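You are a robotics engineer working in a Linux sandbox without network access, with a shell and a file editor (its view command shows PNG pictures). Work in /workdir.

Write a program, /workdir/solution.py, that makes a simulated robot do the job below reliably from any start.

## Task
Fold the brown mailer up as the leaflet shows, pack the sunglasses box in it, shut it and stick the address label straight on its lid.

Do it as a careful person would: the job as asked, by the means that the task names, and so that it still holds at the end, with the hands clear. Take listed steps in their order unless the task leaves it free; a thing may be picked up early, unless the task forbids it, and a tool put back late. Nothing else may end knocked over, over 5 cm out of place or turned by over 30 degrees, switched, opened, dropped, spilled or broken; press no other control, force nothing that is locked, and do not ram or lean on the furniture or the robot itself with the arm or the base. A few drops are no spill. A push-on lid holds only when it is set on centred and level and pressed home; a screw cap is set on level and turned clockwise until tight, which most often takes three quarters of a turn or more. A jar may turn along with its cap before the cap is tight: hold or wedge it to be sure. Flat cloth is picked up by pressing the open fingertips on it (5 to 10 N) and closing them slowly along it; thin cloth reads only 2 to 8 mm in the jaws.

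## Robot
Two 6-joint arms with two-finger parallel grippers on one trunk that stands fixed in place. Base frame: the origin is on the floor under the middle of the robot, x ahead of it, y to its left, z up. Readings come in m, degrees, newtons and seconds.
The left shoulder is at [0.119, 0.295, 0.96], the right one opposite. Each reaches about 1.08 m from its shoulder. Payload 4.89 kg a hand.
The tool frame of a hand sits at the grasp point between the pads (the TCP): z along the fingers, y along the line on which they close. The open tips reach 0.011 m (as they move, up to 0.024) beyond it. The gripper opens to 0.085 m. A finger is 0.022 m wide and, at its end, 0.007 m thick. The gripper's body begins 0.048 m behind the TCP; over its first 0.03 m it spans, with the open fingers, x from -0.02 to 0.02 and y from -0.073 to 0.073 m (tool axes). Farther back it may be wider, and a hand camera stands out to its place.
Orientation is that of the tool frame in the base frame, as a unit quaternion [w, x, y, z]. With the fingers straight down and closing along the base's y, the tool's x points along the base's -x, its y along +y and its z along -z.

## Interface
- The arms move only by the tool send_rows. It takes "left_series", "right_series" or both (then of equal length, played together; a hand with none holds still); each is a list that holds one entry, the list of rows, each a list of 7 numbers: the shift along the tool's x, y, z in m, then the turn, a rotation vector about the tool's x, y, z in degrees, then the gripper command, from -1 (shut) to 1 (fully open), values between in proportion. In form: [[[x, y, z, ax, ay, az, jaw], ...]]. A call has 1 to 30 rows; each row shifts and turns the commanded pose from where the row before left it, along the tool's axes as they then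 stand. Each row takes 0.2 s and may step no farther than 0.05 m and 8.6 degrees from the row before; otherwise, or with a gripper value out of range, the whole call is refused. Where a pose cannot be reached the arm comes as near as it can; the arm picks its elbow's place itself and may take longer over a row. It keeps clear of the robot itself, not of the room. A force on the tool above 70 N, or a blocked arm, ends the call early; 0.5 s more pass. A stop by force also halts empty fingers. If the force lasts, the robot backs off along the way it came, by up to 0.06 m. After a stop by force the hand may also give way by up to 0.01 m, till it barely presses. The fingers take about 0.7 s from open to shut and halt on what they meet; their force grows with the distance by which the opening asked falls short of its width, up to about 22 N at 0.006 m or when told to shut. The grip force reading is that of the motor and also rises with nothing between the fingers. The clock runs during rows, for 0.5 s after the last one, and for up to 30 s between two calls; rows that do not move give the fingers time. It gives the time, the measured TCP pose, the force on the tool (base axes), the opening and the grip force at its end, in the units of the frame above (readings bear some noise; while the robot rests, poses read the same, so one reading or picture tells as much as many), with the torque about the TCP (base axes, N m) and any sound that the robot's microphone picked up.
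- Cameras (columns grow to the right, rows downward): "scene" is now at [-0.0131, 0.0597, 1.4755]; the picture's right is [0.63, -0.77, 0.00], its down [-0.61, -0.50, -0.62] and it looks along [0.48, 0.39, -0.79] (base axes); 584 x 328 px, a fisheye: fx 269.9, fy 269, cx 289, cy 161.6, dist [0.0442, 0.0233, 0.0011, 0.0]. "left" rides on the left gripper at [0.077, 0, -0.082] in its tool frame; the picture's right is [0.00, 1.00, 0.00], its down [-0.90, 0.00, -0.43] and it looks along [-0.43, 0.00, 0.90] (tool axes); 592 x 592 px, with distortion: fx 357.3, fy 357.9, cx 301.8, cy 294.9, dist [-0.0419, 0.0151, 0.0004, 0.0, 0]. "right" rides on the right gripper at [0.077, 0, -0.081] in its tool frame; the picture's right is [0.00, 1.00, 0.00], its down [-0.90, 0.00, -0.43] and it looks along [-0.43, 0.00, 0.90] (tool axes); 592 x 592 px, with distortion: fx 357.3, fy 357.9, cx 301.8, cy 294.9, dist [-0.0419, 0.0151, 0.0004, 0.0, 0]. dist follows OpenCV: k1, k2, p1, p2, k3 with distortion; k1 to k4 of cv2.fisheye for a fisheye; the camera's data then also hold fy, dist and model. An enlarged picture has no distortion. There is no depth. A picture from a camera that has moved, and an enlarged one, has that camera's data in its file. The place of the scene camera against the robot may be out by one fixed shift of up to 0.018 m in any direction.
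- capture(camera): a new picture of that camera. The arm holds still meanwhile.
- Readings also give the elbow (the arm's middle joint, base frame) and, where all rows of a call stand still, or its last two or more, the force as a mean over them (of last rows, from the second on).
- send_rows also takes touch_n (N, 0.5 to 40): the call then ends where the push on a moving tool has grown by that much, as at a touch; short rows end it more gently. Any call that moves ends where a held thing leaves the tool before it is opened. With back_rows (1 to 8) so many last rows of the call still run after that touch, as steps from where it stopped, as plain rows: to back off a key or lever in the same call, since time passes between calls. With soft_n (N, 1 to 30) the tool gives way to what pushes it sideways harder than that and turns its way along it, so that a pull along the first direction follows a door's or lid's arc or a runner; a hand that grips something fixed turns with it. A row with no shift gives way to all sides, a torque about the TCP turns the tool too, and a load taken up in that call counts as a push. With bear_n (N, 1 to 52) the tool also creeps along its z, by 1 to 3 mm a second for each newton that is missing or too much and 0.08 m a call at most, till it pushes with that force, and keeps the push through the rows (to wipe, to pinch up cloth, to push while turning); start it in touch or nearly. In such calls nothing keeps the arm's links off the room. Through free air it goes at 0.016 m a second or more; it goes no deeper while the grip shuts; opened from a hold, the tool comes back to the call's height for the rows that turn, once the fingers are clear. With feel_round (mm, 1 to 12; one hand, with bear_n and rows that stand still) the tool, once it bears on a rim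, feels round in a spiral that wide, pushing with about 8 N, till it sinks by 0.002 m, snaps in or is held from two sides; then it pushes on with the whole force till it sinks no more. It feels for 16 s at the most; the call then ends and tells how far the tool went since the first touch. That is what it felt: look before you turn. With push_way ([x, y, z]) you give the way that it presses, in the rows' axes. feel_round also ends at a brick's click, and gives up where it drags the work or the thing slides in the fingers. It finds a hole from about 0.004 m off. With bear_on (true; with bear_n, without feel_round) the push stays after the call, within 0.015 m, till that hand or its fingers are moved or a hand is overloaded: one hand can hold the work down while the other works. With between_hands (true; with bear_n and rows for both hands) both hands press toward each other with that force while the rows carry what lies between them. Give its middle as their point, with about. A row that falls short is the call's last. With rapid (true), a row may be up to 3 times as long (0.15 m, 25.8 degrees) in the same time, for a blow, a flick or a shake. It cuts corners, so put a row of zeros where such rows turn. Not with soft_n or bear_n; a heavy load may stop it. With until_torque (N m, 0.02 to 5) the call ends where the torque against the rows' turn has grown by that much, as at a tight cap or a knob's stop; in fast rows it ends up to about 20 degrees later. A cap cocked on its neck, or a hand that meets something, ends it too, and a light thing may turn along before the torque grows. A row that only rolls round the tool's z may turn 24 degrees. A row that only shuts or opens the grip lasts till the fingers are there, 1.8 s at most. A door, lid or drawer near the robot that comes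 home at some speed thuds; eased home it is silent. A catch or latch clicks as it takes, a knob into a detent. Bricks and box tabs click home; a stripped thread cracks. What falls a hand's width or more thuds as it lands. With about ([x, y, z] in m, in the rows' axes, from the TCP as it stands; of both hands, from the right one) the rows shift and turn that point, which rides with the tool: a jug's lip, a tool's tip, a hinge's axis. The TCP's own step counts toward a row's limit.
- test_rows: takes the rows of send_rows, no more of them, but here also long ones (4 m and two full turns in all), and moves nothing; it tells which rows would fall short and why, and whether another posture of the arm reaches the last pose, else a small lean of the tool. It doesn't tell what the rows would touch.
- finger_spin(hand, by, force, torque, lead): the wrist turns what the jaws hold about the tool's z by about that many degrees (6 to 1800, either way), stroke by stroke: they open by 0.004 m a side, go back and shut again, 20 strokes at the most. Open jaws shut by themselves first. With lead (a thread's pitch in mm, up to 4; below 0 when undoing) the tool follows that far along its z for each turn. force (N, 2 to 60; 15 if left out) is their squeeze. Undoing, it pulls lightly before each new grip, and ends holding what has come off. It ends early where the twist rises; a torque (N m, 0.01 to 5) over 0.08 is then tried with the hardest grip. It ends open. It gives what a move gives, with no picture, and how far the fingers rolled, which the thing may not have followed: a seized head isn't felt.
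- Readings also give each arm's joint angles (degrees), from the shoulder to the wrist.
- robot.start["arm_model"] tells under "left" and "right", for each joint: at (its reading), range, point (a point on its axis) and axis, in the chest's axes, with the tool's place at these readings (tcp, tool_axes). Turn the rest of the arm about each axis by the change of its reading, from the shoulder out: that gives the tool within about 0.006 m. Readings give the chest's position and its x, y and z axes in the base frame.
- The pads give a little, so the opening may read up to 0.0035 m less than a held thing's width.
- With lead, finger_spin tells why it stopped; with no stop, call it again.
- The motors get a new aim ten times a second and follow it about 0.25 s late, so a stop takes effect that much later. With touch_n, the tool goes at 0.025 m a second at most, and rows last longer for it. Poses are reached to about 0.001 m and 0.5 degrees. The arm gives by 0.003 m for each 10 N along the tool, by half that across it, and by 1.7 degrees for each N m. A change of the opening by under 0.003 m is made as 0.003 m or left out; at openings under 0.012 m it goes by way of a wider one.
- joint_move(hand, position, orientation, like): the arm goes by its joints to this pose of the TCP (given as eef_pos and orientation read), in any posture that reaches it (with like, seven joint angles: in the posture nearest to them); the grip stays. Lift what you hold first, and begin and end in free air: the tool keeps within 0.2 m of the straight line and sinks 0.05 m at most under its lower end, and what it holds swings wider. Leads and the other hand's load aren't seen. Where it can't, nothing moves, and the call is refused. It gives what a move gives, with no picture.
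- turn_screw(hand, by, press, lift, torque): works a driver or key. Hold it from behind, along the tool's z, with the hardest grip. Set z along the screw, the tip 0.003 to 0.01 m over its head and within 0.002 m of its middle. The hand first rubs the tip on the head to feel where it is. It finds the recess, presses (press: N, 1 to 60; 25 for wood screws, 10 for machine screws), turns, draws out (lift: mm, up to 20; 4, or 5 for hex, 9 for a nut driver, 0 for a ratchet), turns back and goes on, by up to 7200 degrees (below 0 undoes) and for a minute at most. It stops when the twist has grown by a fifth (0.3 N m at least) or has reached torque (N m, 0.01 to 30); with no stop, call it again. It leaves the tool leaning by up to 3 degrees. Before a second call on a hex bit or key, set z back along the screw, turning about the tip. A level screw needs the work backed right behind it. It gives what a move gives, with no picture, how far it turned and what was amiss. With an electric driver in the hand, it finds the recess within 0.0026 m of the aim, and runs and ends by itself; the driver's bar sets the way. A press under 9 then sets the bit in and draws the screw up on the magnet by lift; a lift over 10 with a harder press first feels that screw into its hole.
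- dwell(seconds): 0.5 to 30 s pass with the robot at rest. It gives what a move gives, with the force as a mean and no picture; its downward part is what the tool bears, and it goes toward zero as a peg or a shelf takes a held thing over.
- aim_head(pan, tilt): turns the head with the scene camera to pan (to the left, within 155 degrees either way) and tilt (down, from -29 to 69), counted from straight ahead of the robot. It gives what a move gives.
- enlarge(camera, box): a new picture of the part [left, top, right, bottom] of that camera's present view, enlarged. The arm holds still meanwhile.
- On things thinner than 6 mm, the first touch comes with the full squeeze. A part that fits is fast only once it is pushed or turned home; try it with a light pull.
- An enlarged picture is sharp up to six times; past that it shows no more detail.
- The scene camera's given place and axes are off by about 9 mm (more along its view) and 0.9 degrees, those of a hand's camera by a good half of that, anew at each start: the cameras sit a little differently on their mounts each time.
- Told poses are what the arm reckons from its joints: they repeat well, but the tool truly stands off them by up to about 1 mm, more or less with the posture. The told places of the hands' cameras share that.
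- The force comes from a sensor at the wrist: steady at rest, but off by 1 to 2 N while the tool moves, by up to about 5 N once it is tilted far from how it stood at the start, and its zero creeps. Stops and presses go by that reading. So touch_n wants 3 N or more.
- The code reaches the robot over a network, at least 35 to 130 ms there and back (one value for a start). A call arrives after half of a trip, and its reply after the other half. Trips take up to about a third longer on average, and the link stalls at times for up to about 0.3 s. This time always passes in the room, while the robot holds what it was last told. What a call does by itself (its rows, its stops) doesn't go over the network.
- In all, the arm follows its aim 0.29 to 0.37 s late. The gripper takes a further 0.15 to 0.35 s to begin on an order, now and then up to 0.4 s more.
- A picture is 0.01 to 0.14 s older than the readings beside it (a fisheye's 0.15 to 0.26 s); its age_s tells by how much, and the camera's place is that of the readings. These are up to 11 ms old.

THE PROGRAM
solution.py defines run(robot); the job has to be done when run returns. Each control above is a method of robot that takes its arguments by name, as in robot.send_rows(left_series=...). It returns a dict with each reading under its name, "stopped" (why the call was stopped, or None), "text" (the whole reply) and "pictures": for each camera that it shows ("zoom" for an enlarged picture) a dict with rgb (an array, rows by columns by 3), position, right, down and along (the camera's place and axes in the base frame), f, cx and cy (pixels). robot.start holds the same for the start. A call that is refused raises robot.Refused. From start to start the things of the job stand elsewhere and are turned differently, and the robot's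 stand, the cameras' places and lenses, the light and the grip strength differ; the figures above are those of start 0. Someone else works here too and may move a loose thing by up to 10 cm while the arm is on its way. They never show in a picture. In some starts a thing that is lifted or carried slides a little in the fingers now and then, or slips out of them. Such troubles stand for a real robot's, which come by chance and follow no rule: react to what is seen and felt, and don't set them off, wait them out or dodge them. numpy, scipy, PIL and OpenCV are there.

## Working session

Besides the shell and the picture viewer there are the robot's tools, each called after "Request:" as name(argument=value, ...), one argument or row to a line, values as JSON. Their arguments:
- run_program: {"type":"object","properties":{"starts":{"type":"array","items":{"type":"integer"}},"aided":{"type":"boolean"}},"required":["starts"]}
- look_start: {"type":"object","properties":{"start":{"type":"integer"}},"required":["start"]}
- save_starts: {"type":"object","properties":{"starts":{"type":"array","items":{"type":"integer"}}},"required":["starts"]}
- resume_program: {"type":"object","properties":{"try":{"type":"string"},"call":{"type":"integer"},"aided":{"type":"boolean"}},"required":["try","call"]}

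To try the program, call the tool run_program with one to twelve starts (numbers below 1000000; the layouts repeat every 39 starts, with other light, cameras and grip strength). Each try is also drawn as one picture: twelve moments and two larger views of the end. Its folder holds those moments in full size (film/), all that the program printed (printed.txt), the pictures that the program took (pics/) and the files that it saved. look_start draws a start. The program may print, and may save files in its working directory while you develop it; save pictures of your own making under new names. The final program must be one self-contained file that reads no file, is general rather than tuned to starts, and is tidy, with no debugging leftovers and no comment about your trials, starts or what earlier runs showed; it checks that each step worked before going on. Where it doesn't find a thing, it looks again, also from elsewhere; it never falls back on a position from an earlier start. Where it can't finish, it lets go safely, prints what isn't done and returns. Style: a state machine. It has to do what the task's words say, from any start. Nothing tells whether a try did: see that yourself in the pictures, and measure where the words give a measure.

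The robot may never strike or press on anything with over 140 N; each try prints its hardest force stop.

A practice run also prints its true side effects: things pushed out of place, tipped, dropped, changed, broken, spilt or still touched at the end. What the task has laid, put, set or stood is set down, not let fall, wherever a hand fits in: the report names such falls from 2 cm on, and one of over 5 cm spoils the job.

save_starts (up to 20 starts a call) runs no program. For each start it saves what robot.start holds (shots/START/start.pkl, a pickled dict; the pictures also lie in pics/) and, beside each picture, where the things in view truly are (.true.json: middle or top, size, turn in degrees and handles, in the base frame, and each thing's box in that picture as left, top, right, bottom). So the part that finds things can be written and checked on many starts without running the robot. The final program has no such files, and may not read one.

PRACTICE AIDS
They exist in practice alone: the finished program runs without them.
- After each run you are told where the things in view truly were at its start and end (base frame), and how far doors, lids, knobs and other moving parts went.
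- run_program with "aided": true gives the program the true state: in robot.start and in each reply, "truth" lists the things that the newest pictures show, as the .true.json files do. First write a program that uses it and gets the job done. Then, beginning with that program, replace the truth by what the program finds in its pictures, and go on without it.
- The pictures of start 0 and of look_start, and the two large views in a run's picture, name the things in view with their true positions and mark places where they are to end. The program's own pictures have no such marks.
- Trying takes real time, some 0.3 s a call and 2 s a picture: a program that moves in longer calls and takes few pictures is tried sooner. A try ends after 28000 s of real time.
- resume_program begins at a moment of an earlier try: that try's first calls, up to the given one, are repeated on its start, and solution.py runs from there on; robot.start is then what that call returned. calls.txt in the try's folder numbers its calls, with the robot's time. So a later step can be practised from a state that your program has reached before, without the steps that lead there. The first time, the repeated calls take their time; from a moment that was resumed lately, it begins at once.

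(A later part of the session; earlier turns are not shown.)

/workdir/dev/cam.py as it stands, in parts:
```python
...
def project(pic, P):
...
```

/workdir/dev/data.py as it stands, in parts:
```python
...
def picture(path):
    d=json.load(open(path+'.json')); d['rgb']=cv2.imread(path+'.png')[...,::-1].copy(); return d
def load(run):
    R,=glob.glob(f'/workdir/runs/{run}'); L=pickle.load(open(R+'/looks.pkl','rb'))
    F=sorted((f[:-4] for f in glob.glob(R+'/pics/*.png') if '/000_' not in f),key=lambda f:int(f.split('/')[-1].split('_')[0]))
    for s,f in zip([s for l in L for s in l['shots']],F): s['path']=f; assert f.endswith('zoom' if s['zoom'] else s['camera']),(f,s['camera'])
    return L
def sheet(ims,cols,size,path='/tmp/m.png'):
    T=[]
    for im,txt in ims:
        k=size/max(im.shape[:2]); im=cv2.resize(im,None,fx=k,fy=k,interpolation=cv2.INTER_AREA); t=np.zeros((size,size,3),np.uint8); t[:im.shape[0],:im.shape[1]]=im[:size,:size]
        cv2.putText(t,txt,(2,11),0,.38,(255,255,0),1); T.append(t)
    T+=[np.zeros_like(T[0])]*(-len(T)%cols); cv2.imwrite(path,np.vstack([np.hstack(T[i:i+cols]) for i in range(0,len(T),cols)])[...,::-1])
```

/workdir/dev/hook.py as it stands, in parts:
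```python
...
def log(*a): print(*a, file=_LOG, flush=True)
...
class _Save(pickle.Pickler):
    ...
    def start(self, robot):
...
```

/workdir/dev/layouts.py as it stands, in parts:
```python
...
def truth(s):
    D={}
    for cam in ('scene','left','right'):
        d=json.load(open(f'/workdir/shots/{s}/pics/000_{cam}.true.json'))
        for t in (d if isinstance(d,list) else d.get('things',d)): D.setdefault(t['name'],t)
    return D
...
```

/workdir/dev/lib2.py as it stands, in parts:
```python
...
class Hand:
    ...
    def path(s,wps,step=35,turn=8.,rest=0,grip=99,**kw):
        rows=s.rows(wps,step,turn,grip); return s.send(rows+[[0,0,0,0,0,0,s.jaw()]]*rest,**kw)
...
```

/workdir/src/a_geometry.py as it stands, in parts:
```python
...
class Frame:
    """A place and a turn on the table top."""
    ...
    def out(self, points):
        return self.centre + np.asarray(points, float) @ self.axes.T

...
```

```bash
cd /workdir && cat dev/build.py dev/hook.py dev/data.py dev/fake_eyes.py dev/cam.py dev/layouts.py dev/ed.py
```

```text
"""python dev/build.py final | fake|real [run-folder state-file-prefix] [stop=STATE] [extra=FILE]"""
import sys,glob,base64,re,os
os.chdir('/workdir'); a=[x for x in sys.argv[1:] if '=' not in x]; o=dict(x.split('=') for x in sys.argv[1:] if '=' in x)
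eyes=['dev/tbl2.py','dev/fake_eyes.py'] if a[0]=='fake' else ['src/c_vision.py']
src=''.join(open(f).read() for f in ['src/a_geometry.py','src/b_hand.py',*eyes,'src/d_job.py'])
if a[0]!='final':
    if 'extra' in o: src+=open(o['extra']).read()
    names=re.findall(r'    def (\w+)\(self\):',src[src.index('class Job'):]); names=[n for n in dict.fromkeys(names) if f"'{n}'" in src]
    h=open('dev/hook.py').read().replace('RESUME = None','STATES = %r\nRESUME = None'%names)
    if len(a)>1:
        f,=glob.glob(f'runs/{a[1]}*/state_{a[2]}*.pkl'); n,st=re.search(r'state_(\d+)_(\w+)\.pkl',f).groups()
        h=h.replace('RESUME = None','RESUME = %r'%((int(n),o.get('state',st),base64.b64encode(open(f,'rb').read()).decode()),)); print('resume',f.split('/')[1],int(n),st)
    if 'stop' in o: h=h.replace('STOP_AT = None','STOP_AT = %r'%o['stop'])
    src+=h
open('solution.py','w').write(src); compile(src,'solution.py','exec')


# ======================================================= dev hook (never in the final file)
import sys, io, pickle, base64, traceback, time as _time
RESUME = None
STOP_AT = None
_LOG = open('log.txt', 'w')
def log(*a): print(*a, file=_LOG, flush=True)
_SHORT = {'front wall':'fw','back wall':'bw','lid':'lid','tuck flap':'tuck'}
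for _n in ('left', 'right'):
    for _a, _b in (('front ear','fe'),('back ear','be'),('outer wall','ow'),('wall top','wt'),('inner wall','iw'),('lid wing','wing')): _SHORT[_n+' '+_a] = _n[0]+_b
def _f(v): return '[' + ' '.join('%.0f' % x for x in v) + ']'
class Proxy:
    def __init__(s, robot, n=0):
        s.robot, s.n, s.start, s.Refused = robot, n, robot.start, robot.Refused
        s.truth, s.said, s.shots, s.looks, s.job = {}, {}, [], [], None
        s.keep(robot.start)
    def keep(s, r):
        for t in r.get('truth', []): s.truth[t['name']] = dict(t, call=s.n)
    def news(s):
        out = []; B = s.job.bench if s.job and s.job.bench else Frame((0, 0), 0)
        for n, t in s.truth.items():
            k = {'brown mailer':'M','sunglasses box':'B','address label':'L'}.get(n)
            if k: v = _f([*B.into(np.array(t['centre'])*1000), wrap(t['yaw']-B.yaw)])
            elif n.startswith('brown mailer ') and 'now' in t: k, v = _SHORT.get(n[13:], n), '%.0f' % t['now']
            else: continue
            if s.said.get(k, '0') != v: out.append(k+'='+v); s.said[k] = v
        return ' '.join(out)
    def __getattr__(s, name):
        def call(**kw):
            r = getattr(s.robot, name)(**kw); s.n += 1; s.keep(r); s.last = r
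            if name in ('capture', 'enlarge'):
                s.shots.append(dict(call=s.n, camera=kw['camera'], zoom=name == 'enlarge', box=kw.get('box'), readings={k: v for k, v in r.items() if k not in ('pictures', 'truth', 'text')}))
            return r
        return call
def _where():
    f = sys._getframe(2); out = []
    while f:
        if isinstance(f.f_locals.get('self'), Job) and '<' not in f.f_code.co_name: out.append('%s:%d' % (f.f_code.co_name, f.f_lineno))
        f = f.f_back
    return '<'.join([o for o in out if not o.startswith('method')][:2])
_play = Hand.play
def _logged_play(self, aims, **options):
    why = _play(self, aims, **options); P = self.rig.robot; r = self.rig.readings
    heard = re.findall(r'heard: .*', r['text'])
    log(P.n, 't%.0f' % r['time'], _where(), self.name[0], len(aims), 'tip', _f(self.tip), 'F', _f(self.force), 'w%.1f' % self.width, (re.sub(r'\(\w+ hand\): the force on the tool changed by as much.*', 'touch', why) if why and why != 'out of reach' else r['text'][:500].replace('\n', ' ') if why else '')[:500], *heard, P.news())
    return why
Hand.play = _logged_play
def _plain(x):
    if isinstance(x, Frame): return ('frame', tuple(x.centre[:2]), x.yaw)
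    if isinstance(x, Hand): return x.name
    if isinstance(x, dict): return dict(x)
    if isinstance(x, (tuple, list)): return [_plain(y) for y in x]
    return x if isinstance(x, (int, float, str, np.ndarray, np.floating, bool)) else None
def _watch(name):
    real = getattr(Eyes, name)
    def method(self, *a, **k):
        P = self.rig.robot; t0 = _time.process_time(); out = real(self, *a, **k); J = P.job
        P.looks.append(dict(kind=name, where=_where(), args=_plain(a), out=_plain(out), shots=P.shots, truth=dict(P.truth), call=P.n, mailer=_plain(J.mailer), folds=dict(J.folds), bench=_plain(J.bench), box=_plain(J.box), feeder=_plain(J.feeder))); P.shots = []
        B = J.bench or Frame((0, 0), 0); F = out[0] if isinstance(out, tuple) else out; txt = ''
        if isinstance(F, Frame):
            txt = _f([*B.into(F.centre)[:2], wrap(F.yaw-B.yaw)])
            t = P.truth.get({'mailer':'brown mailer','calibrate':'brown mailer','find_blank':'brown mailer','box':'sunglasses box','find_box':'sunglasses box','feeder':'address label','find_feeder':'address label'}.get(name))
            if t: txt += ' err %.1f %.1f %.1f' % (*Frame(np.array(t['centre'])*1000, t['yaw']).into(F.centre)[:2], wrap(F.yaw-t['yaw'], 180))
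            if name == 'mailer': txt += ' ' + ' '.join('%s%.0f' % (k if isinstance(k, str) else 'lr'[k[1] > 0]+'-'+k[0].replace(' ', ''), v) for k, v in out[1].items() if abs(v-a[1].get(k, 0)) > 1.5)
        else: txt = str(out)[:100]
        log(P.n, 'SEE', name, txt, 'cpu%.1f' % (_time.process_time()-t0), '|', P.news())
        with open('looks.pkl', 'wb') as f: pickle.dump(P.looks, f)
        return out
    setattr(Eyes, name, method)
for _n in ('find_blank', 'calibrate', 'bench', 'find_box', 'find_feeder', 'mailer', 'box', 'feeder', 'hanging_label', 'stuck_label', 'packed'):
    if hasattr(Eyes, _n): _watch(_n)
class _Save(pickle.Pickler):
    def persistent_id(s, o):
        if isinstance(o, Proxy): return 'robot'
        if isinstance(o, type) and globals().get(o.__name__) is o and o.__module__ == Job.__module__: return o.__name__
        if isinstance(o, dict) and 'left_eef_pos' in o: return 'readings'
        if isinstance(o, np.ndarray) and o.size > 200000: return 'big'
def _state(name):
    real = getattr(Job, name)
    def method(self):
        P = self.rig.robot
        if sys._getframe(1).f_code.co_name in ('run', 'work'):
            with open('state_%03d_%s.pkl' % (P.n, name), 'wb') as f: _Save(f).dump(self)
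            log('=====', name, P.n); print(P.n, name, end='; ')
            if name == STOP_AT: raise SystemExit
        try: return real(self)
        except Trouble as e: log('TROUBLE', name, e); print('TROUBLE', e); raise
    setattr(Job, name, method)
for _n in STATES: _state(_n)
_run = run
def run(robot):
    global FIRST_STATE
    P = Proxy(robot, RESUME[0] if RESUME else 0); init = Job.__init__
    def start(self, robot):
        if RESUME:
            class Load(pickle.Unpickler):
                def persistent_load(s, k): return {'robot': P, 'readings': P.start, 'big': None}.get(k, globals().get(k))
            try: init(self, robot)
            except Exception: pass
            self.__dict__.update(Load(io.BytesIO(base64.b64decode(RESUME[2]))).load().__dict__)
        else: init(self, robot)
        P.job = self
    Job.__init__ = start
    if RESUME: FIRST_STATE = RESUME[1]
    try: _run(P)
    except SystemExit: pass
    except Exception: log(traceback.format_exc()); print(traceback.format_exc()[-400:])
    finally: Job.__init__ = init
"""recorded looks: load(run) -> list of dict(kind, where, args, truth, shots=[dict(camera, zoom, readings, pic)])"""
import pickle,glob,json,cv2,numpy as np
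def picture(path):
    d=json.load(open(path+'.json')); d['rgb']=cv2.imread(path+'.png')[...,::-1].copy(); return d
def load(run):
    R,=glob.glob(f'/workdir/runs/{run}'); L=pickle.load(open(R+'/looks.pkl','rb'))
    F=sorted((f[:-4] for f in glob.glob(R+'/pics/*.png') if '/000_' not in f),key=lambda f:int(f.split('/')[-1].split('_')[0]))
    for s,f in zip([s for l in L for s in l['shots']],F): s['path']=f; assert f.endswith('zoom' if s['zoom'] else s['camera']),(f,s['camera'])
    return L
def sheet(ims,cols,size,path='/tmp/m.png'):
    T=[]
    for im,txt in ims:
        k=size/max(im.shape[:2]); im=cv2.resize(im,None,fx=k,fy=k,interpolation=cv2.INTER_AREA); t=np.zeros((size,size,3),np.uint8); t[:im.shape[0],:im.shape[1]]=im[:size,:size]
        cv2.putText(t,txt,(2,11),0,.38,(255,255,0),1); T.append(t)
    T+=[np.zeros_like(T[0])]*(-len(T)%cols); cv2.imwrite(path,np.vstack([np.hstack(T[i:i+cols]) for i in range(0,len(T),cols)])[...,::-1])

class FreeMap:
    cell = 4.0
    def __init__(self, bench):
        self.bench = bench; self.cells = np.ones((200, 240), bool)
    def cell_of(self, points):
        return (self.bench.into(points)[..., :2] + (900, 280)) / self.cell

TRUTH_NAMES={'front':'front wall','back':'back wall','lid':'lid','tuck':'tuck flap'}
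for s_,n_ in((-1,'left'),(1,'right')):
    for k_,v_ in (('front ear','front ear'),('back ear','back ear'),('outer','outer wall'),('top','wall top'),('inner','inner wall'),('wing','lid wing')): TRUTH_NAMES[k_,s_]=n_+' '+v_
class Eyes:
    """stand-in that reads the truth; takes the pictures that the real one will take"""
    def __init__(s, rig): s.rig=rig; s.T={}; s.keep(rig.readings); s.pic={k:v for k,v in rig.readings['pictures']['scene'].items() if k!='rgb'}
    def keep(s, r):
        for t in r.get('truth',[]): s.T[t['name']]=t
    def frame(s, n): t=s.T[n]; return Frame(np.array(t['centre'])*1000,t['yaw'])
    def snap(s, hand, P=None, size=330):
        r=s.rig.robot.capture(camera=hand.name); s.keep(r); pic=r['pictures'][hand.name]
        d=(s.rig.frame.out((0,60,0)) if P is None else P)/1000-pic['position']; x,y,z=d@pic['right'],d@pic['down'],d@pic['along']
        if z>.56:
            u,v,h=pic['cx']+pic['f']*x/z,pic['cy']+pic['f']*y/z,max(50,pic['f']*size/1000/z*.9)
            if 0<u<592 and 0<v<592: s.keep(s.rig.robot.enlarge(camera=hand.name,box=[int(k) for k in np.clip([u-h,v-h,u+h,v+h],0,592)]))
    def overview(s): r=s.rig.robot.capture(camera='scene'); s.keep(r); s.zoom(s.rig.frame.out((0,70,0)),100)
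    def zoom(s, P, half=60):
        pic=s.pic; d=np.array(P)/1000-pic['position']; x,y,z=d@pic['right'],d@pic['down'],d@pic['along']
        r=np.hypot(x,y); th=np.arctan2(r,z); k=pic['dist']; td=th*(1+k[0]*th**2+k[1]*th**4)
        u=int(np.clip(pic['cx']+pic['f']*x/r*td,half,584-half)); v=int(np.clip(pic['cy']+pic['f']*y/r*td,half,328-half))
        s.keep(s.rig.robot.enlarge(camera='scene',box=[u-half,v-half,u+half,v+half]))
    def all(s,P,name,half=60):
        s.T.pop(name,None)
        for h in s.rig.hands: s.snap(h,P,half*4.2)
        s.zoom(P,half)
    def find_blank(s): s.start=s.frame('brown mailer'); return s.start
    def calibrate(s, views, frame): return s.frame('brown mailer')
    def bench(s, views, mailer):
        k=min(TB,key=lambda k:length(np.array(k[0])-s.start.centre[:2])+abs(wrap(k[1]-s.start.yaw))); T=Frame(k[2],k[3]); bench=T.moved(728,-162); F=FreeMap(bench); c=np.zeros(F.cells.shape,np.uint8)
        for P in (T.out(block((-500,-135,0),(30,420,1))[0]),T.out(block((0,290,0),(900,600,1))[0]),s.frame('address label').out(block((-57,-50,0),(57,86,1))[0])): cv2.fillPoly(c,[F.cell_of(P).astype(np.int32)],1)
        F.cells=c==0; return bench,F
    def find_box(s, views): return s.frame('sunglasses box')
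    def find_feeder(s, views): return s.frame('address label')
    def mailer(s, frame, folds):
        s.all(frame.out((0,40,40)),'brown mailer',75); folds=dict(folds)
        for k,n in TRUTH_NAMES.items():
            if 'brown mailer '+n in s.T: folds[k]=s.T.pop('brown mailer '+n)['now']
        return (s.frame('brown mailer') if 'brown mailer' in s.T else frame),folds
    def box(s, frame): s.all(frame.out((0,0,20)),'sunglasses box',45); return s.frame('sunglasses box') if 'sunglasses box' in s.T else frame
    def feeder(s, frame): s.all(frame.out((0,0,60)),'address label',45); return s.frame('address label') if 'address label' in s.T else frame
    def hanging_label(s, hand, frame, guess):
        s.all(frame.out((0,50,150)),'address label',45)
        if 'address label' not in s.T: return (*guess,0)
        t=s.T['address label']; d=frame.into(np.array(t['centre'])*1000)-hand.tip; h=(t['foot_top_z'][1]-t['foot_top_z'][0])*1000
        a=np.clip((h-101)/1.7,0,10); d=turned(-V*a)@d; return d[0],-d[2],a
import numpy as np, cv2, json, pickle
from PIL import Image
def project(pic, P):
    P=np.asarray(P,float); d=P-np.array(pic['position'])
    x=d@np.array(pic['right']); y=d@np.array(pic['down']); z=d@np.array(pic['along'])
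    f=pic['f']; fy=pic.get('fy',f); m=pic.get('model'); k=pic.get('dist')
    if m=='fisheye':
        r=np.hypot(x,y)+1e-12; th=np.arctan2(r,z); t2=th*th
        td=th*(1+k[0]*t2+k[1]*t2**2+k[2]*t2**3+k[3]*t2**4); a=x/r*td; b=y/r*td
        bad=th>1.45
    else:
        bad=z<1e-3; z=np.maximum(z,1e-3); a=x/z; b=y/z
        if k is not None:
            r2=a*a+b*b; bad=bad|(r2>2.2); s=1+k[0]*r2+k[1]*r2**2+k[4]*r2**3
            a,b=a*s+2*k[2]*a*b+k[3]*(r2+2*a*a), b*s+k[2]*(r2+2*b*b)+2*k[3]*a*b
    uv=np.stack([pic['cx']+f*a, pic['cy']+fy*b],-1)
    uv[bad]=-1e4
    return uv
def load(path):
    pic=json.load(open(path[:-4]+'.json')); pic['rgb']=np.array(Image.open(path).convert('RGB')); return pic
def rect(pic, c, ex, ey, w, h, res):
    # picture of plane: columns along ex, rows along -ey
    us=(np.arange(int(w/res))+.5)*res-w/2; vs=h/2-(np.arange(int(h/res))+.5)*res
    U,V=np.meshgrid(us,vs)
    P=np.array(c)+U[...,None]*np.array(ex)+V[...,None]*np.array(ey)
    uv=project(pic,P).astype(np.float32)
    return cv2.remap(pic['rgb'],uv[...,0],uv[...,1],cv2.INTER_LINEAR)
import json,pickle,numpy as np
tb=pickle.load(open('/workdir/dev/tb.pkl','rb'))
tb.setdefault(3,(np.array([.663,.143]),-90.)); tb.setdefault(18,(np.array([.663,.093]),-90.))
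def truth(s):
    D={}
    for cam in ('scene','left','right'):
        d=json.load(open(f'/workdir/shots/{s}/pics/000_{cam}.true.json'))
        for t in (d if isinstance(d,list) else d.get('things',d)): D.setdefault(t['name'],t)
    return D
def layout(s):
    D=truth(s); o,y=tb[s]; a=np.radians(y); R=np.array([[np.cos(a),-np.sin(a)],[np.sin(a),np.cos(a)]]); out={}
    for k,n in(('M','brown mailer'),('B','sunglasses box'),('L','address label')):
        t=D[n]; out[k]=np.r_[(np.array(t['centre'][:2])-o)*1000@R,(t['yaw']-y+180)%360-180]
    out['bases']=[(np.array([60,k*420])-o*1000)@R for k in(1,-1)]; out['fam']='A' if y==-45 else 'B'
    return out
def rect(p,x0,x1,y0,y1):
    a=np.radians(p[2]); R=np.array([[np.cos(a),-np.sin(a)],[np.sin(a),np.cos(a)]]); return np.array([(x0,y0),(x1,y0),(x1,y1),(x0,y1)])@R.T+p[:2]
if __name__=='__main__':
    np.set_printoptions(precision=0,suppress=True,linewidth=200)
    for s in sorted(range(39),key=lambda s:layout(s)['fam']):
        l=layout(s); b=rect(l['B'],-77.5,77.5,-27,27); f=rect(l['L'],-57,57,-20,86)
        print(s,l['fam'],'M',l['M'],'B',l['B'],b[b[:,0].argmin()],'nmin %.0f'%b[:,1].min(),'F',f[f[:,0].argmin()],'nmin %.0f'%f[:,1].min(),l['bases'][0])
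def edit(p,*pairs):
    s=open('/workdir/'+p).read()
    for a,b in pairs:
        assert s.count(a)==1,(a,s.count(a)); s=s.replace(a,b)
    open('/workdir/'+p,'w').write(s)
```

```bash
cd /workdir && cat > /tmp/l.py <<'E'
import sys; sys.path.insert(0,'dev')
from data import *
for run in ('043_start11','043_start31','042_start0','042_start8'):
    L=load(run); print(run,len(L))
    if run=='043_start11':
      for i,l in enumerate(L): print(i,l['kind'],l['where'],[(s['camera'][0]+('z' if s['zoom'] else '')) for s in l['shots']])
E
python /tmp/l.py; cat dev/dry2.py; ls runs/043_start11 | head -60
```

```text
043_start11 41
0 find_blank survey:556 []
1 calibrate survey:565 ['r', 'rz', 'l', 's', 'sz', 'l', 's', 'sz', 'l', 's', 'sz']
2 bench survey:566 []
3 find_box survey:567 []
4 find_feeder survey:567 []
5 mailer look:535<hover:544 ['l', 'r', 'rz', 'sz']
6 mailer look:535<align:620 ['l', 'r', 'sz']
7 mailer look:535<hover:544 ['l', 'r', 'sz']
8 mailer look:535<lift_back:678 ['l', 'r', 'sz']
9 mailer look:535<raise_back:709 ['l', 'r', 'sz']
10 mailer look:535<hover:544 ['l', 'r', 'sz']
11 mailer look:535<raise_front:733 ['l', 'r', 'sz']
12 mailer look:535<raise_front:741 ['l', 'r', 'sz']
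13 mailer look:535<hover:544 ['l', 'r', 'rz', 'sz']
14 mailer look:535<present_side:800 ['l', 'r', 'rz', 'sz']
15 mailer look:535<fold_ears:821 ['l', 'r', 'sz']
16 mailer look:535<fold_ears:821 ['l', 'r', 'sz']
17 mailer look:535<raise_side:844 ['l', 'r', 'sz']
18 mailer look:535<fold_wing:919 ['l', 'r', 'sz']
19 mailer look:535<fold_wing:925 ['l', 'r', 'sz']
20 mailer look:535<hover:544 ['l', 'r', 'rz', 'sz']
21 mailer look:535<present_side:800 ['l', 'r', 'rz', 'sz']
22 mailer look:535<fold_ears:821 ['l', 'r', 'sz']
23 mailer look:535<fold_ears:821 ['l', 'r', 'sz']
24 mailer look:535<raise_side:844 ['l', 'r', 'sz']
25 mailer look:535<crease_tuck:891 ['l', 'r', 'sz']
26 mailer look:535<fold_wing:919 ['l', 'r', 'sz']
27 mailer look:535<fold_wing:925 ['l', 'r', 'sz']
28 mailer look:535<face_front:940 ['l', 'r', 'rz', 'sz']
29 box over_box:591<shove_box:579 ['l', 'r', 'rz', 'sz']
30 box shove_box:585<fetch_box:951 ['l', 'r', 'rz', 'sz']
31 box over_box:591<pack:964 ['l', 'r', 'rz', 'sz']
32 mailer look:535<pack:979 ['l', 'r', 'rz', 'sz']
33 mailer look:535<pack:986 ['l', 'r', 'rz', 'sz']
34 mailer look:535<shut:1007 ['l', 'r', 'sz']
35 mailer look:535<shut:1021 ['l', 'r', 'rz', 'sz']
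36 feeder peel_label:1056 ['l', 'r', 'rz', 'sz']
37 hanging_label stick_label:1075 ['l', 'r', 'rz', 'sz']
38 mailer look:535<stick_label:1076 ['l', 'r', 'rz', 'sz']
39 mailer look:535<hover:544 ['l', 'r', 'rz', 'sz']
40 mailer look:535<rub_label:1110 ['l', 'r', 'rz', 'sz']
043_start31 21
042_start0 31
042_start8 18
"""offline dry run of src/: python dev/dry2.py [layouts]"""
import sys,os,pickle,numpy as np
sys.path.insert(0,'/workdir/dev'); import card; from dry import body,dbox; from kin import Arm; from layouts import tb,truth
from scipy.spatial.transform import Rotation as Rot
from scipy.spatial.distance import cdist
W='/workdir/'
g={}
for f in ('src/a_geometry.py','src/b_hand.py','dev/tbl2.py','dev/fake_eyes.py','src/d_job.py'): exec(compile(open(W+f).read(),f,'exec'),g)
Frame=g['Frame']; E0=g['Eyes']
class Eyes(E0):
    def snap(s,*a): pass
    overview=zoom=all=snap
    def mailer(s,f,folds): return f,folds
    def box(s,f): return f
    feeder=box
    def hanging_label(s,h,f,guess): return guess[0],guess[1],4
    def settled(s,*a): return True
g['Eyes']=Eyes
KEY={'front':'fw','back':'bw','lid':'lid','tuck':'tuck'}
for s_,k in((-1,'l'),(1,'r')):
    for a,b in(('front ear','fe'),('back ear','be'),('outer','ow'),('top','wt'),('inner','iw'),('wing','wing')): KEY[a,s_]=k+b
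SKIP={'lift_back':'all','raise_back':'bw lid tuck Nwing Fwing','raise_front':'fw','fold_ears':'Sbe Sfe Swing','raise_side':'Sow Swt Siw','roll_side':'Sow Swt Siw Sbe Sfe','crease_tuck':'tuck','fold_wing':'Swing','shut':'lid tuck lwing rwing','align':'all','rub_label':'lid'}
class Dry:
    class Refused(Exception): pass
    def __init__(s,n):
        s.start=dict(pickle.load(open(f'{W}shots/{n}/start.pkl','rb'))); o,y=tb[n]; s.T=Frame(o*1000,y); s.start['truth']=list(truth(n).values())
        s.pose={}; s.g={}; s.B={}
        for h in('left','right'):
            w,x,y,z=s.start[h+'_orientation']; s.pose[h]=np.array(s.start[h+'_eef_pos']),Rot.from_quat([x,y,z,w]).as_matrix(); s.g[h]=85; s.B[h]=body(h,*s.pose[h],85)
        s.n=s.t=0; s.out=[]; s.A=None
    def reply(s,stopped=None):
        r=dict(stopped=stopped,text='heard: click, click',time=s.t)
        for h,(p,R) in s.pose.items():
            x,y,z,w=Rot.from_matrix(R).as_quat(); r.update({h+'_eef_pos':p,h+'_orientation':[w,x,y,z],h+'_gripper_width':(53.7 if abs(s.g[h]-52)<.1 and s.state=='pack' else max(s.g[h],3))/1000,h+'_ft_force':[0,0,0],h+'_finger_force':5})
        return r
    def send_rows(s,**kw):
        s.n+=1; worst={}; stop=None; J=s.job
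        def note(k,v,lim):
            if v<lim: worst[k]=min(v,worst.get(k,1e9))
        h='left' if 'left_series' in kw else 'right'; rows=kw[h+'_series'][0]; assert len(rows)<=30
        A={KEY[k]:v for k,v in J.folds.items()}; lr=lambda k:'l' if k<0 else 'r'
        skip=SKIP.get(s.state,'').replace('S',lr(J.side)).replace('N','l').replace('F','r').split()
        P=[(n,card.points(n,A)) for n in card.PAN if n not in skip and not(n=='base' or n[1:] in('ow','wt','iw') and abs(A.get(n[0]+'ow',0))<5)]
        cp=np.vstack([p for n,p in P]); cn=sum([[n]*len(p) for n,p in P],[]); M=J.mailer; c,Mr=M.centre,M.axes
        held=J.near.carrying and J.pinch is not None and h==J.near.name
        if held and not s.held: p,R=s.pose[h]; s.held=(R.T@(c-p*1000),R.T@Mr)
        if not held: s.held=None
        z0=None
        for r in rows:
            s.t+=.2; p,R=s.pose[h]; assert np.linalg.norm(r[:3])<=.05 and np.linalg.norm(r[3:6])<=8.6,(s.state,r)
            same=not any(abs(x)>1e-9 for x in r[:6]) and abs((r[6]+1)*42.5-s.g[h])<.01
            p,R=p+R@r[:3],R@Rot.from_rotvec(r[3:6],degrees=True).as_matrix(); s.g[h]=(r[6]+1)*42.5; s.pose[h]=p,R
            if same: continue
            s.B[h]=X,k,Q=body(h,p,R,s.g[h])
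            for nm,lim in(('reach',8),('elbow',3),('shoulder',4),('roll',5),('wrist',15)): note(nm,Q[nm],lim)
            Y=s.B['left' if h=='right' else 'right'][0]
            note('arms',(cdist(X[:,:3],Y[:,:3])-X[:,3:]-Y[:,3]).min(),30)
            note('slab',dbox(np.vstack([X[:k],X[k+14:-3]]),(-200,-520,0),(170,520,800)),40)
            note('self',(cdist(X[:k,:3],X[k:k+26,:3])-X[k:k+26,3]).min(),25)
            T=np.c_[s.T.into(X[:,:3]),X[:,3]]; OB=[('board',(-500,-135,0),(30,200,12),5),('brow',(-400,-80,0),(24,-60,21),5),('grips',(-400,-12,0),(8,12,40),5),('shields',(-400,58,0),(6,88,53),8),('temples',(-200,120,0),(10,190,145),15),('wall',(728,-2000,-700),(900,900,2000),20)]
            for nm,lo,hi,lim in OB+[('table',(-500,-162,-40),(730,420,0),-1)]: note(nm,dbox(T,lo,hi),lim)
            T2=T.copy(); T2[:,1]-=.33*np.clip(T[:,2],0,215); note('leaflet',dbox(T2,(130,290,0),(480,330,215)),15)
            def things(X,pre=''):
                if J.feeder: note(pre+'feeder',dbox(np.c_[J.feeder.into(X[:,:3]),X[:,3]],(-57,-50 if s.state!='peel_label' else -20,0),(57,86,76 if s.state!='peel_label' else 74)),10 if s.state!='peel_label' else 1)
                if J.box and s.state not in('pack','fetch_box','make_room') and J.box.offset(M)[0]>30: note(pre+'teal',dbox(np.c_[J.box.into(X[:,:3]),X[:,3]],(-78,-27,0),(78,27,36)),10)
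            things(X)
            if s.state=='pack' and J.near.carrying and h==J.near.name:
                Z=(p*1000+np.array([(x,y,z) for x in np.linspace(-78,78,14) for y in(-27,27) for z in(8,42)])@R.T); note('TEAL/card',cdist(Z,cp@Mr.T+c).min()-1.5,5); note('TEAL/feeder',dbox(np.c_[J.feeder.into(Z),np.zeros(len(Z))],(-57,-50,0),(57,86,76)),10)
            if held:
                c=p*1000+R@s.held[0]; Mr=R@s.held[1]; Pw=np.vstack([card.points(n,A)[::3] for n in card.PAN])@Mr.T+c; Z=np.c_[Pw,np.zeros(len(Pw))]; things(Z,'card-')
                for nm,lo,hi in (('board',(-500,-135,0),(30,200,12)),('leaflet',(130,290,0),(480,330,215))): note('card-'+nm,dbox(np.c_[s.T.into(Pw),Z[:,3]],lo,hi),8)
                note('card-other',(cdist(Pw,Y[:,:3])-Y[:,3]).min(),30)
            if 'all' not in skip and not held:
                Pw=cp@Mr.T+c
                for part,(dd,j) in card.clear((Pw-p*1000)@R,s.g[h]).items():
                    if not(J.pinch is not None and h==J.near.name or s.where().startswith(('take_hold','let_go'))) or cn[j]!='fw': note(part+'/'+cn[j],dd,1 if part in('pad','back') else 5)
                note('arm/card',(cdist(Pw[::3],X[k:,:3])-X[k:,3]).min(),15)
            if 'touch_n' in kw and r is rows[-3]: stop='touch'; break
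        s.t+=.6
        if worst: s.out.append((s.where()+h[0],worst))
        return s.reply(stop)
    def where(s):
        f=sys._getframe(1)
        while 'd_job' not in f.f_code.co_filename: f=f.f_back
        return '%s:%d'%(f.f_code.co_name,f.f_lineno)+('<'+s.state[:7] if f.f_code.co_name!=s.state else '')+' '
res={}
for n in map(int,sys.argv[1:] or (2,31,8,4,3,22,35,11,17,27)):
    d=Dry(n); d.held=None; d.job=J=g['Job'](d); d.state='survey'; moves=[]
    tb_,sb=J.turn_blank,J.slide_blank
    J.turn_blank=lambda t:(moves.append('%.0f'%t),tb_(t)); J.slide_blank=lambda p:(moves.append(str(d.T.into(p)[:2].round())),sb(p))
    while d.state!='done':
        try: d.state=getattr(J,d.state)()
        except g['Trouble'] as e: print(n,d.state,e); break
    print(n,'calls',d.n,'time %.0f'%d.t,' '.join(moves),'skew',[round(x) for x in J.near.pose])
    for k,w in d.out:
        for a,v in w.items(): e=res.setdefault(k,{}).setdefault(a,{}); e[n]=min(v,e.get(n,1e9))
for k,w in sorted(res.items(),key=lambda k:int(k[0].split(':')[1].split('<')[0].split()[0])): print(k,'; '.join('%s %.0f(%s)'%(a,min(e.values()),','.join(map(str,sorted(e,key=e.get)[:2]))+'+'*(len(e)>2)) for a,e in w.items()))
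calls.txt
film
film.png
log.txt
looks.pkl
pics
printed.txt
solution.py
state_000_survey.pkl
state_015_align.pkl
state_015_make_room.pkl
state_028_lift_back.pkl
state_048_raise_back.pkl
state_066_raise_front.pkl
state_089_present_side.pkl
state_102_fold_ears.pkl
state_124_raise_side.pkl
state_132_roll_side.pkl
state_142_fold_wing.pkl
state_158_present_side.pkl
state_172_fold_ears.pkl
state_188_raise_side.pkl
state_196_roll_side.pkl
state_206_crease_tuck.pkl
state_216_fold_wing.pkl
state_229_face_front.pkl
state_239_fetch_box.pkl
state_254_pack.pkl
state_279_shut.pkl
state_302_peel_label.pkl
state_315_stick_label.pkl
state_332_rub_label.pkl
```

```bash
cd /workdir && cat > /tmp/l.py <<'E'
import sys; sys.path.insert(0,'dev')
from data import *
L=load('043_start11'); ims=[]
for i in (31,32,33,35,36,37,40):
    for s in L[i]['shots']:
        if 'path' in s: ims.append((picture(s['path'])['rgb'],'%d %s%s'%(i,s['camera'],'z' if s['zoom'] else '')))
        else: print('nopath',i,s['camera'])
print(len(ims)); sheet(ims,6,260)
E
python /tmp/l.py; ls runs/043_start11/pics | wc -l
```

```text
28
278
```

View /tmp/m.png

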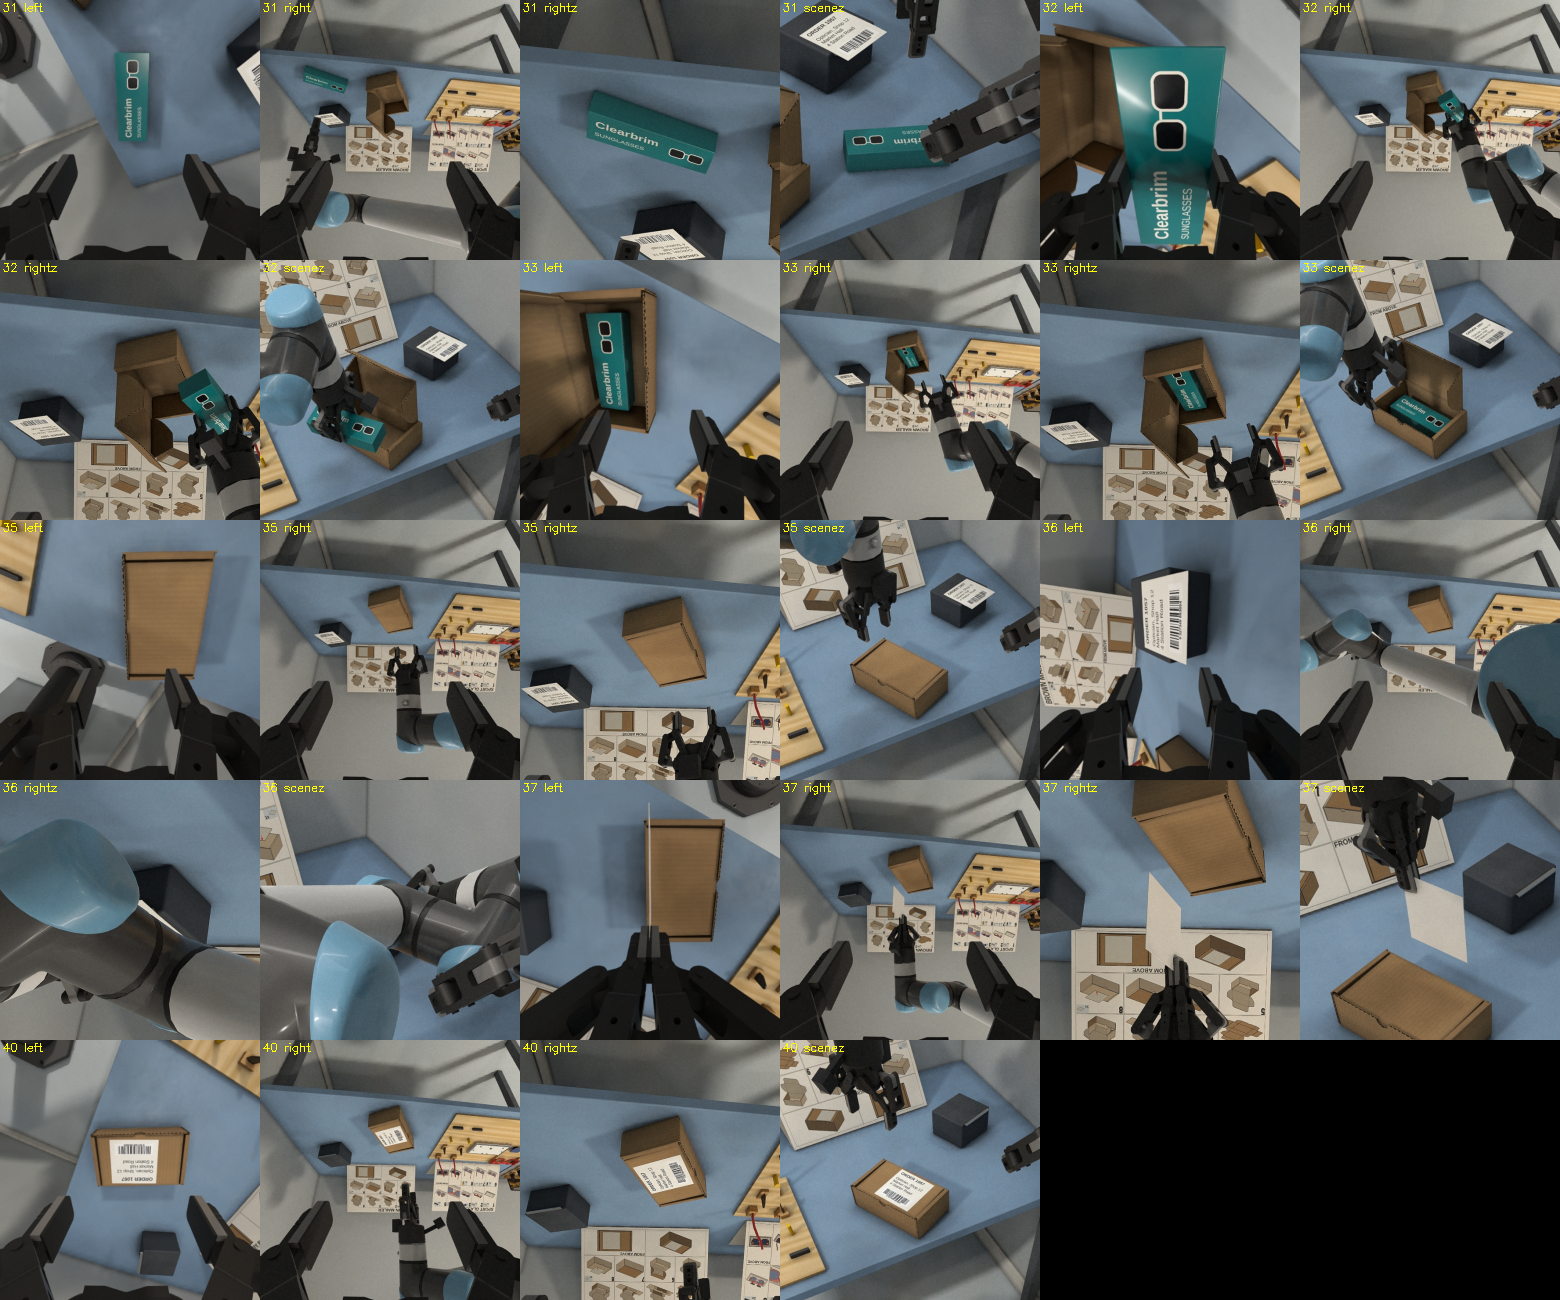

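```bash
cd /workdir && cat > /tmp/l.py <<'E'
import sys; sys.path.insert(0,'dev')
from data import *
L=load('043_start11')
for i in (1,5,36):
    for s in L[i]['shots'][:5]:
        p=picture(s['path']); print(i,s['camera'],s['box'],p['rgb'].shape,{k:(np.round(v,3).tolist() if not isinstance(v,str) else v) for k,v in p.items() if k in('f','fy','cx','cy','dist','model','along','age_s')})
S=pickle.load(open('shots/3/start.pkl','rb')); print(S.keys()); print({k:(v if k!='rgb' else v.shape) for k,v in S['pictures']['scene'].items()})
ims=[]
for run in ('043_start11','043_start31','042_start0','042_start8'):
    L=load(run)
    for k,s in enumerate(L[1]['shots']):
        if s['camera']!='scene' or k in(3,4) : ims.append((picture(s['path'])['rgb'],'%s %s%s'%(run,s['camera'],'z' if s['zoom'] else '')))
sheet(ims,7,220)
E
python /tmp/l.py
```

```text
1 right None (592, 592, 3) {'along': [0.596, 0.688, -0.414], 'f': 357.3, 'cx': 301.8, 'cy': 294.9, 'fy': 357.9, 'dist': [-0.042, 0.015, 0.0, 0.0, 0.0], 'model': 'radial', 'age_s': 0.036}
1 right [151, 62, 449, 360] (592, 592, 3) {'along': [0.596, 0.688, -0.414], 'f': 695.1, 'cx': 299.5, 'cy': 463.3, 'age_s': 0.032}
1 left None (592, 592, 3) {'along': [0.154, -0.429, -0.89], 'f': 357.3, 'cx': 301.8, 'cy': 294.9, 'fy': 357.9, 'dist': [-0.042, 0.015, 0.0, 0.0, 0.0], 'model': 'radial', 'age_s': 0.023}
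1 scene None (328, 584, 3) {'along': [0.556, 0.175, -0.812], 'f': 269.9, 'cx': 289.0, 'cy': 161.6, 'fy': 269.0, 'dist': [0.044, 0.023, 0.001, 0.0], 'model': 'fisheye', 'age_s': 0.156}
1 scene [157, 0, 357, 200] (584, 584, 3) {'along': [0.556, 0.175, -0.812], 'f': 665.8, 'cx': 392.3, 'cy': 481.2, 'age_s': 0.175}
5 left None (592, 592, 3) {'along': [0.045, 0.43, -0.902], 'f': 357.3, 'cx': 301.8, 'cy': 294.9, 'fy': 357.9, 'dist': [-0.042, 0.015, 0.0, 0.0, 0.0], 'model': 'radial', 'age_s': 0.026}
5 right None (592, 592, 3) {'along': [0.596, 0.688, -0.414], 'f': 357.3, 'cx': 301.8, 'cy': 294.9, 'fy': 357.9, 'dist': [-0.042, 0.015, 0.0, 0.0, 0.0], 'model': 'radial', 'age_s': 0.025}
5 right [151, 72, 450, 371] (592, 592, 3) {'along': [0.596, 0.688, -0.414], 'f': 693.4, 'cx': 298.5, 'cy': 442.0, 'age_s': 0.032}
5 scene [184, 17, 334, 167] (584, 584, 3) {'along': [0.556, 0.175, -0.812], 'f': 918.7, 'cx': 411.9, 'cy': 564.4, 'age_s': 0.174}
36 left None (592, 592, 3) {'along': [0.046, 0.806, -0.59], 'f': 357.3, 'cx': 301.8, 'cy': 294.9, 'fy': 357.9, 'dist': [-0.042, 0.015, 0.0, 0.0, 0.0], 'model': 'radial', 'age_s': 0.035}
36 right None (592, 592, 3) {'along': [0.566, 0.709, -0.42], 'f': 357.3, 'cx': 301.8, 'cy': 294.9, 'fy': 357.9, 'dist': [-0.042, 0.015, 0.0, 0.0, 0.0], 'model': 'radial', 'age_s': 0.055}
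36 right [79, 180, 240, 341] (592, 592, 3) {'along': [0.566, 0.709, -0.42], 'f': 1282.5, 'cx': 814.1, 'cy': 421.9, 'age_s': 0.051}
36 scene [257, 16, 347, 106] (584, 584, 3) {'along': [0.556, 0.175, -0.812], 'f': 1498.6, 'cx': 210.8, 'cy': 897.8, 'age_s': 0.18}
dict_keys(['stopped', 'text', 'time', 'left_eef_pos', 'left_orientation', 'left_ft_force', 'left_ft_torque', 'left_gripper_width', 'left_finger_force', 'left_joint angles', 'left_elbow', 'right_eef_pos', 'right_orientation', 'right_ft_force', 'right_ft_torque', 'right_gripper_width', 'right_finger_force', 'right_joint angles', 'right_elbow', 'chest position', 'chest axes', 'head pan, tilt', 'pictures', 'arm_model'])
{'position': array([ 0.0091, -0.0339,  1.4841]), 'right': array([-0.336 , -0.9419,  0.    ]), 'down': array([-0.6858,  0.2446, -0.6855]), 'along': array([ 0.6456, -0.2303, -0.7281]), 'f': 269.9, 'cx': 289.0, 'cy': 161.6, 'fy': 269.0, 'dist': array([0.0442, 0.0233, 0.0011, 0.    ]), 'model': 'fisheye', 'age_s': 0.238, 'rgb': (328, 584, 3)}
```

View /tmp/m.png

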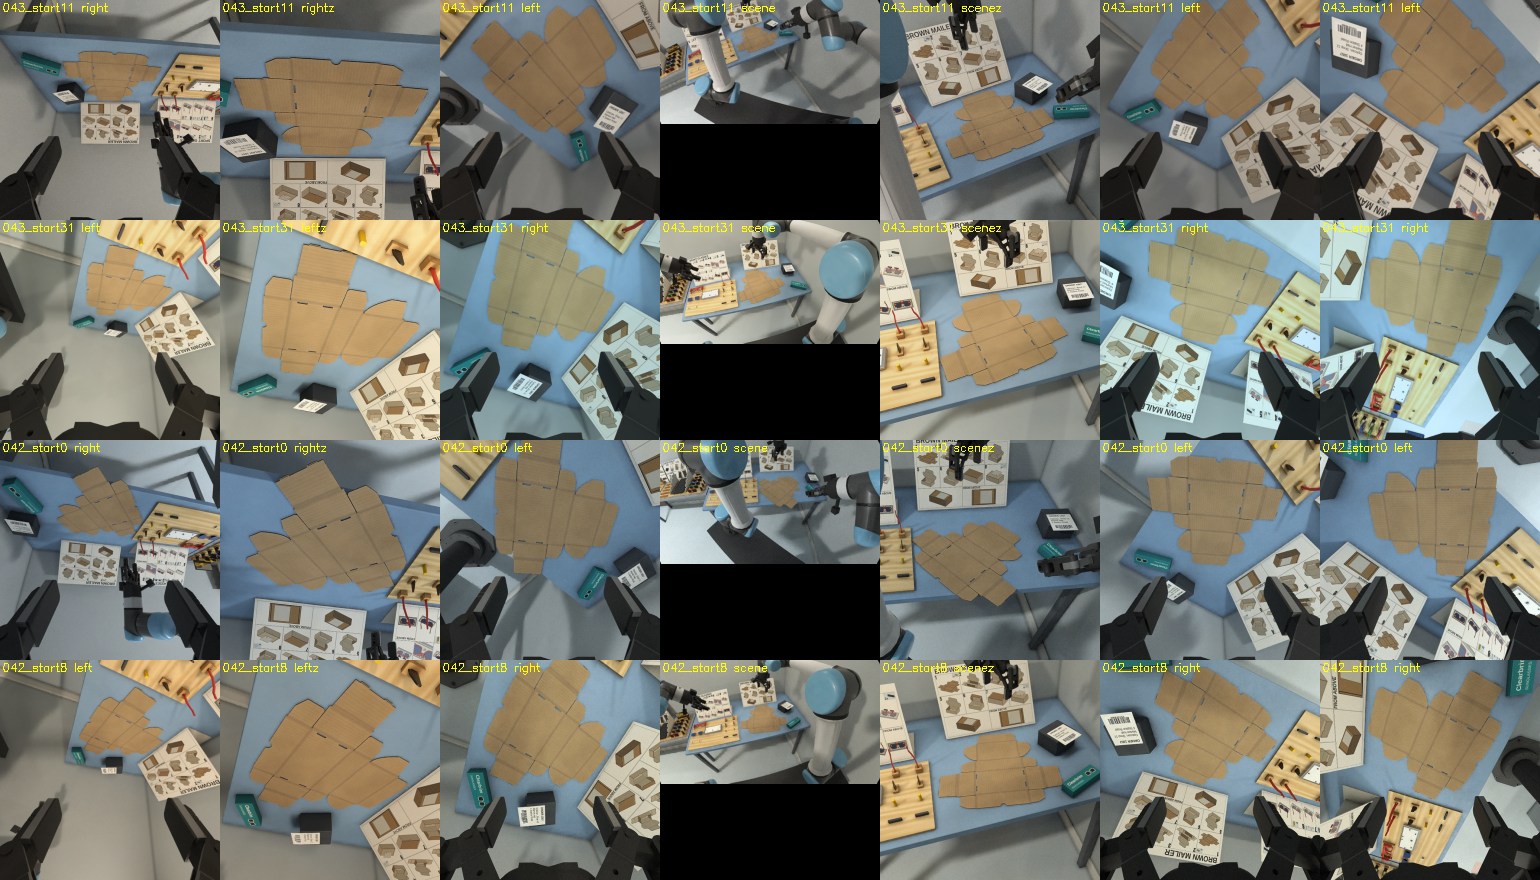

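```bash
cd /workdir && cat > /tmp/l.py <<'E'
import sys; sys.path.insert(0,'dev')
from data import *; from cam import project; from layouts import truth,tb
exec(open('src/a_geometry.py').read())
np.set_printoptions(precision=2,suppress=True,linewidth=200)
def samp(p,P):
    uv=project(p,P/1000); h,w=p['rgb'].shape[:2]; ok=(uv[:,0]>2)&(uv[:,0]<w-3)&(uv[:,1]>2)&(uv[:,1]<h-3); uv=uv[ok].astype(int)
    return np.log(p['rgb'][uv[:,1],uv[:,0]]+6.)
f=lambda L:np.stack([L.mean(-1),L[...,0]-L[...,2],L[...,1]-(L[...,0]+L[...,2])/2],-1)
R=[]
for s in range(39):
    S=pickle.load(open(f'shots/{s}/start.pkl','rb')); T=truth(s); M=Frame(np.array(T['brown mailer']['centre'])*1000,T['brown mailer']['yaw'])
    B=Frame(np.array(T['sunglasses box']['centre'])*1000,T['sunglasses box']['yaw']); F=Frame(np.array(T['address label']['centre'])*1000,T['address label']['yaw'])
    g=lambda x,y,z:np.array([(a,b,z) for a in np.linspace(*x,14) for b in np.linspace(*y,14)])
    for c,p in S['pictures'].items():
        card=f(samp(p,M.out(g((-80,80),(-90,250),3)))); card=card[card[:,0]>4.2]
        if len(card)<100: continue
        tab=f(samp(p,Frame(tb[s][0]*1000,tb[s][1]).out(g((60,700),(-140,270),0)))); cm=np.median(card,0); tab=tab[(tab[:,1]<cm[1]-.6)&(tab[:,0]>4.2)]
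        if len(tab)<10: continue
        teal=f(samp(p,B.out(g((-60,60),(-20,20),36)))); lab=f(samp(p,F.out(g((-35,35),(-35,35),75)))); lab=lab[lab[:,0]>=np.percentile(lab[:,0],60)] if len(lab) else lab
        allp=f(np.log(p['rgb']+6.)).reshape(-1,3); gw=np.median(allp[allp[:,0]>4.2],0)
        m=lambda a:np.median(a,0)-cm if len(a)>30 else np.full(3,np.nan)
        R.append((c=='scene',*cm,*(np.median(tab,0)-cm),*m(teal),*m(lab),*(gw-cm)))
R=np.array(R)
for nm,Q in(('scene',R[R[:,0]==1]),('hand',R[R[:,0]==0])):
    print(nm,len(Q),'card | table-card | teal-card | label-card | greyworld-card  (light,warm,green)')
    for q in(0,10,50,90,100): print(q,np.nanpercentile(Q[:,1:],q,axis=0))
E
python /tmp/l.py
```

```text
scene 39 card | table-card | teal-card | label-card | greyworld-card  (light,warm,green)
0 [ 4.7   0.31  0.01 -0.05 -0.81 -0.05 -1.48 -1.39 -0.04  0.16 -0.46 -0.06 -0.27 -0.49 -0.05]
10 [ 4.78  0.37  0.05  0.03 -0.81 -0.05 -0.54 -1.24  0.08  0.37 -0.44 -0.06 -0.06 -0.49 -0.05]
50 [ 4.92  0.5   0.07  0.07 -0.78 -0.04 -0.41 -1.07  0.22  0.44 -0.42 -0.05  0.04 -0.47 -0.04]
90 [ 5.1   0.56  0.09  0.08 -0.75 -0.03 -0.23 -0.88  0.31  0.5  -0.39 -0.04  0.17 -0.45 -0.03]
100 [ 5.41  0.58  0.09  0.11 -0.68 -0.03 -0.06 -0.45  0.34  0.56 -0.31 -0.03  0.26 -0.43 -0.03]
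hand 50 card | table-card | teal-card | label-card | greyworld-card  (light,warm,green)
0 [ 4.66  0.28  0.03 -0.13 -0.82 -0.05 -1.67 -1.45 -0.05 -1.63 -0.46 -0.06 -0.15 -0.52 -0.04]
10 [ 4.77  0.39  0.05 -0.01 -0.8  -0.05 -1.47 -1.36 -0.05 -1.29 -0.44 -0.05 -0.03 -0.49 -0.04]
50 [ 4.93  0.48  0.07  0.11 -0.78 -0.04 -0.54 -0.95  0.17  0.43 -0.42 -0.05  0.05 -0.42 -0.04]
90 [ 5.15  0.55  0.09  0.17 -0.74 -0.03 -0.39 -0.42  0.37  0.5  -0.4  -0.04  0.1  -0.15 -0.02]
100 [ 5.26  0.61  0.11  0.18 -0.72 -0.03 -0.28 -0.37  0.44  0.55 -0.36 -0.02  0.14 -0.05 -0.01]
```

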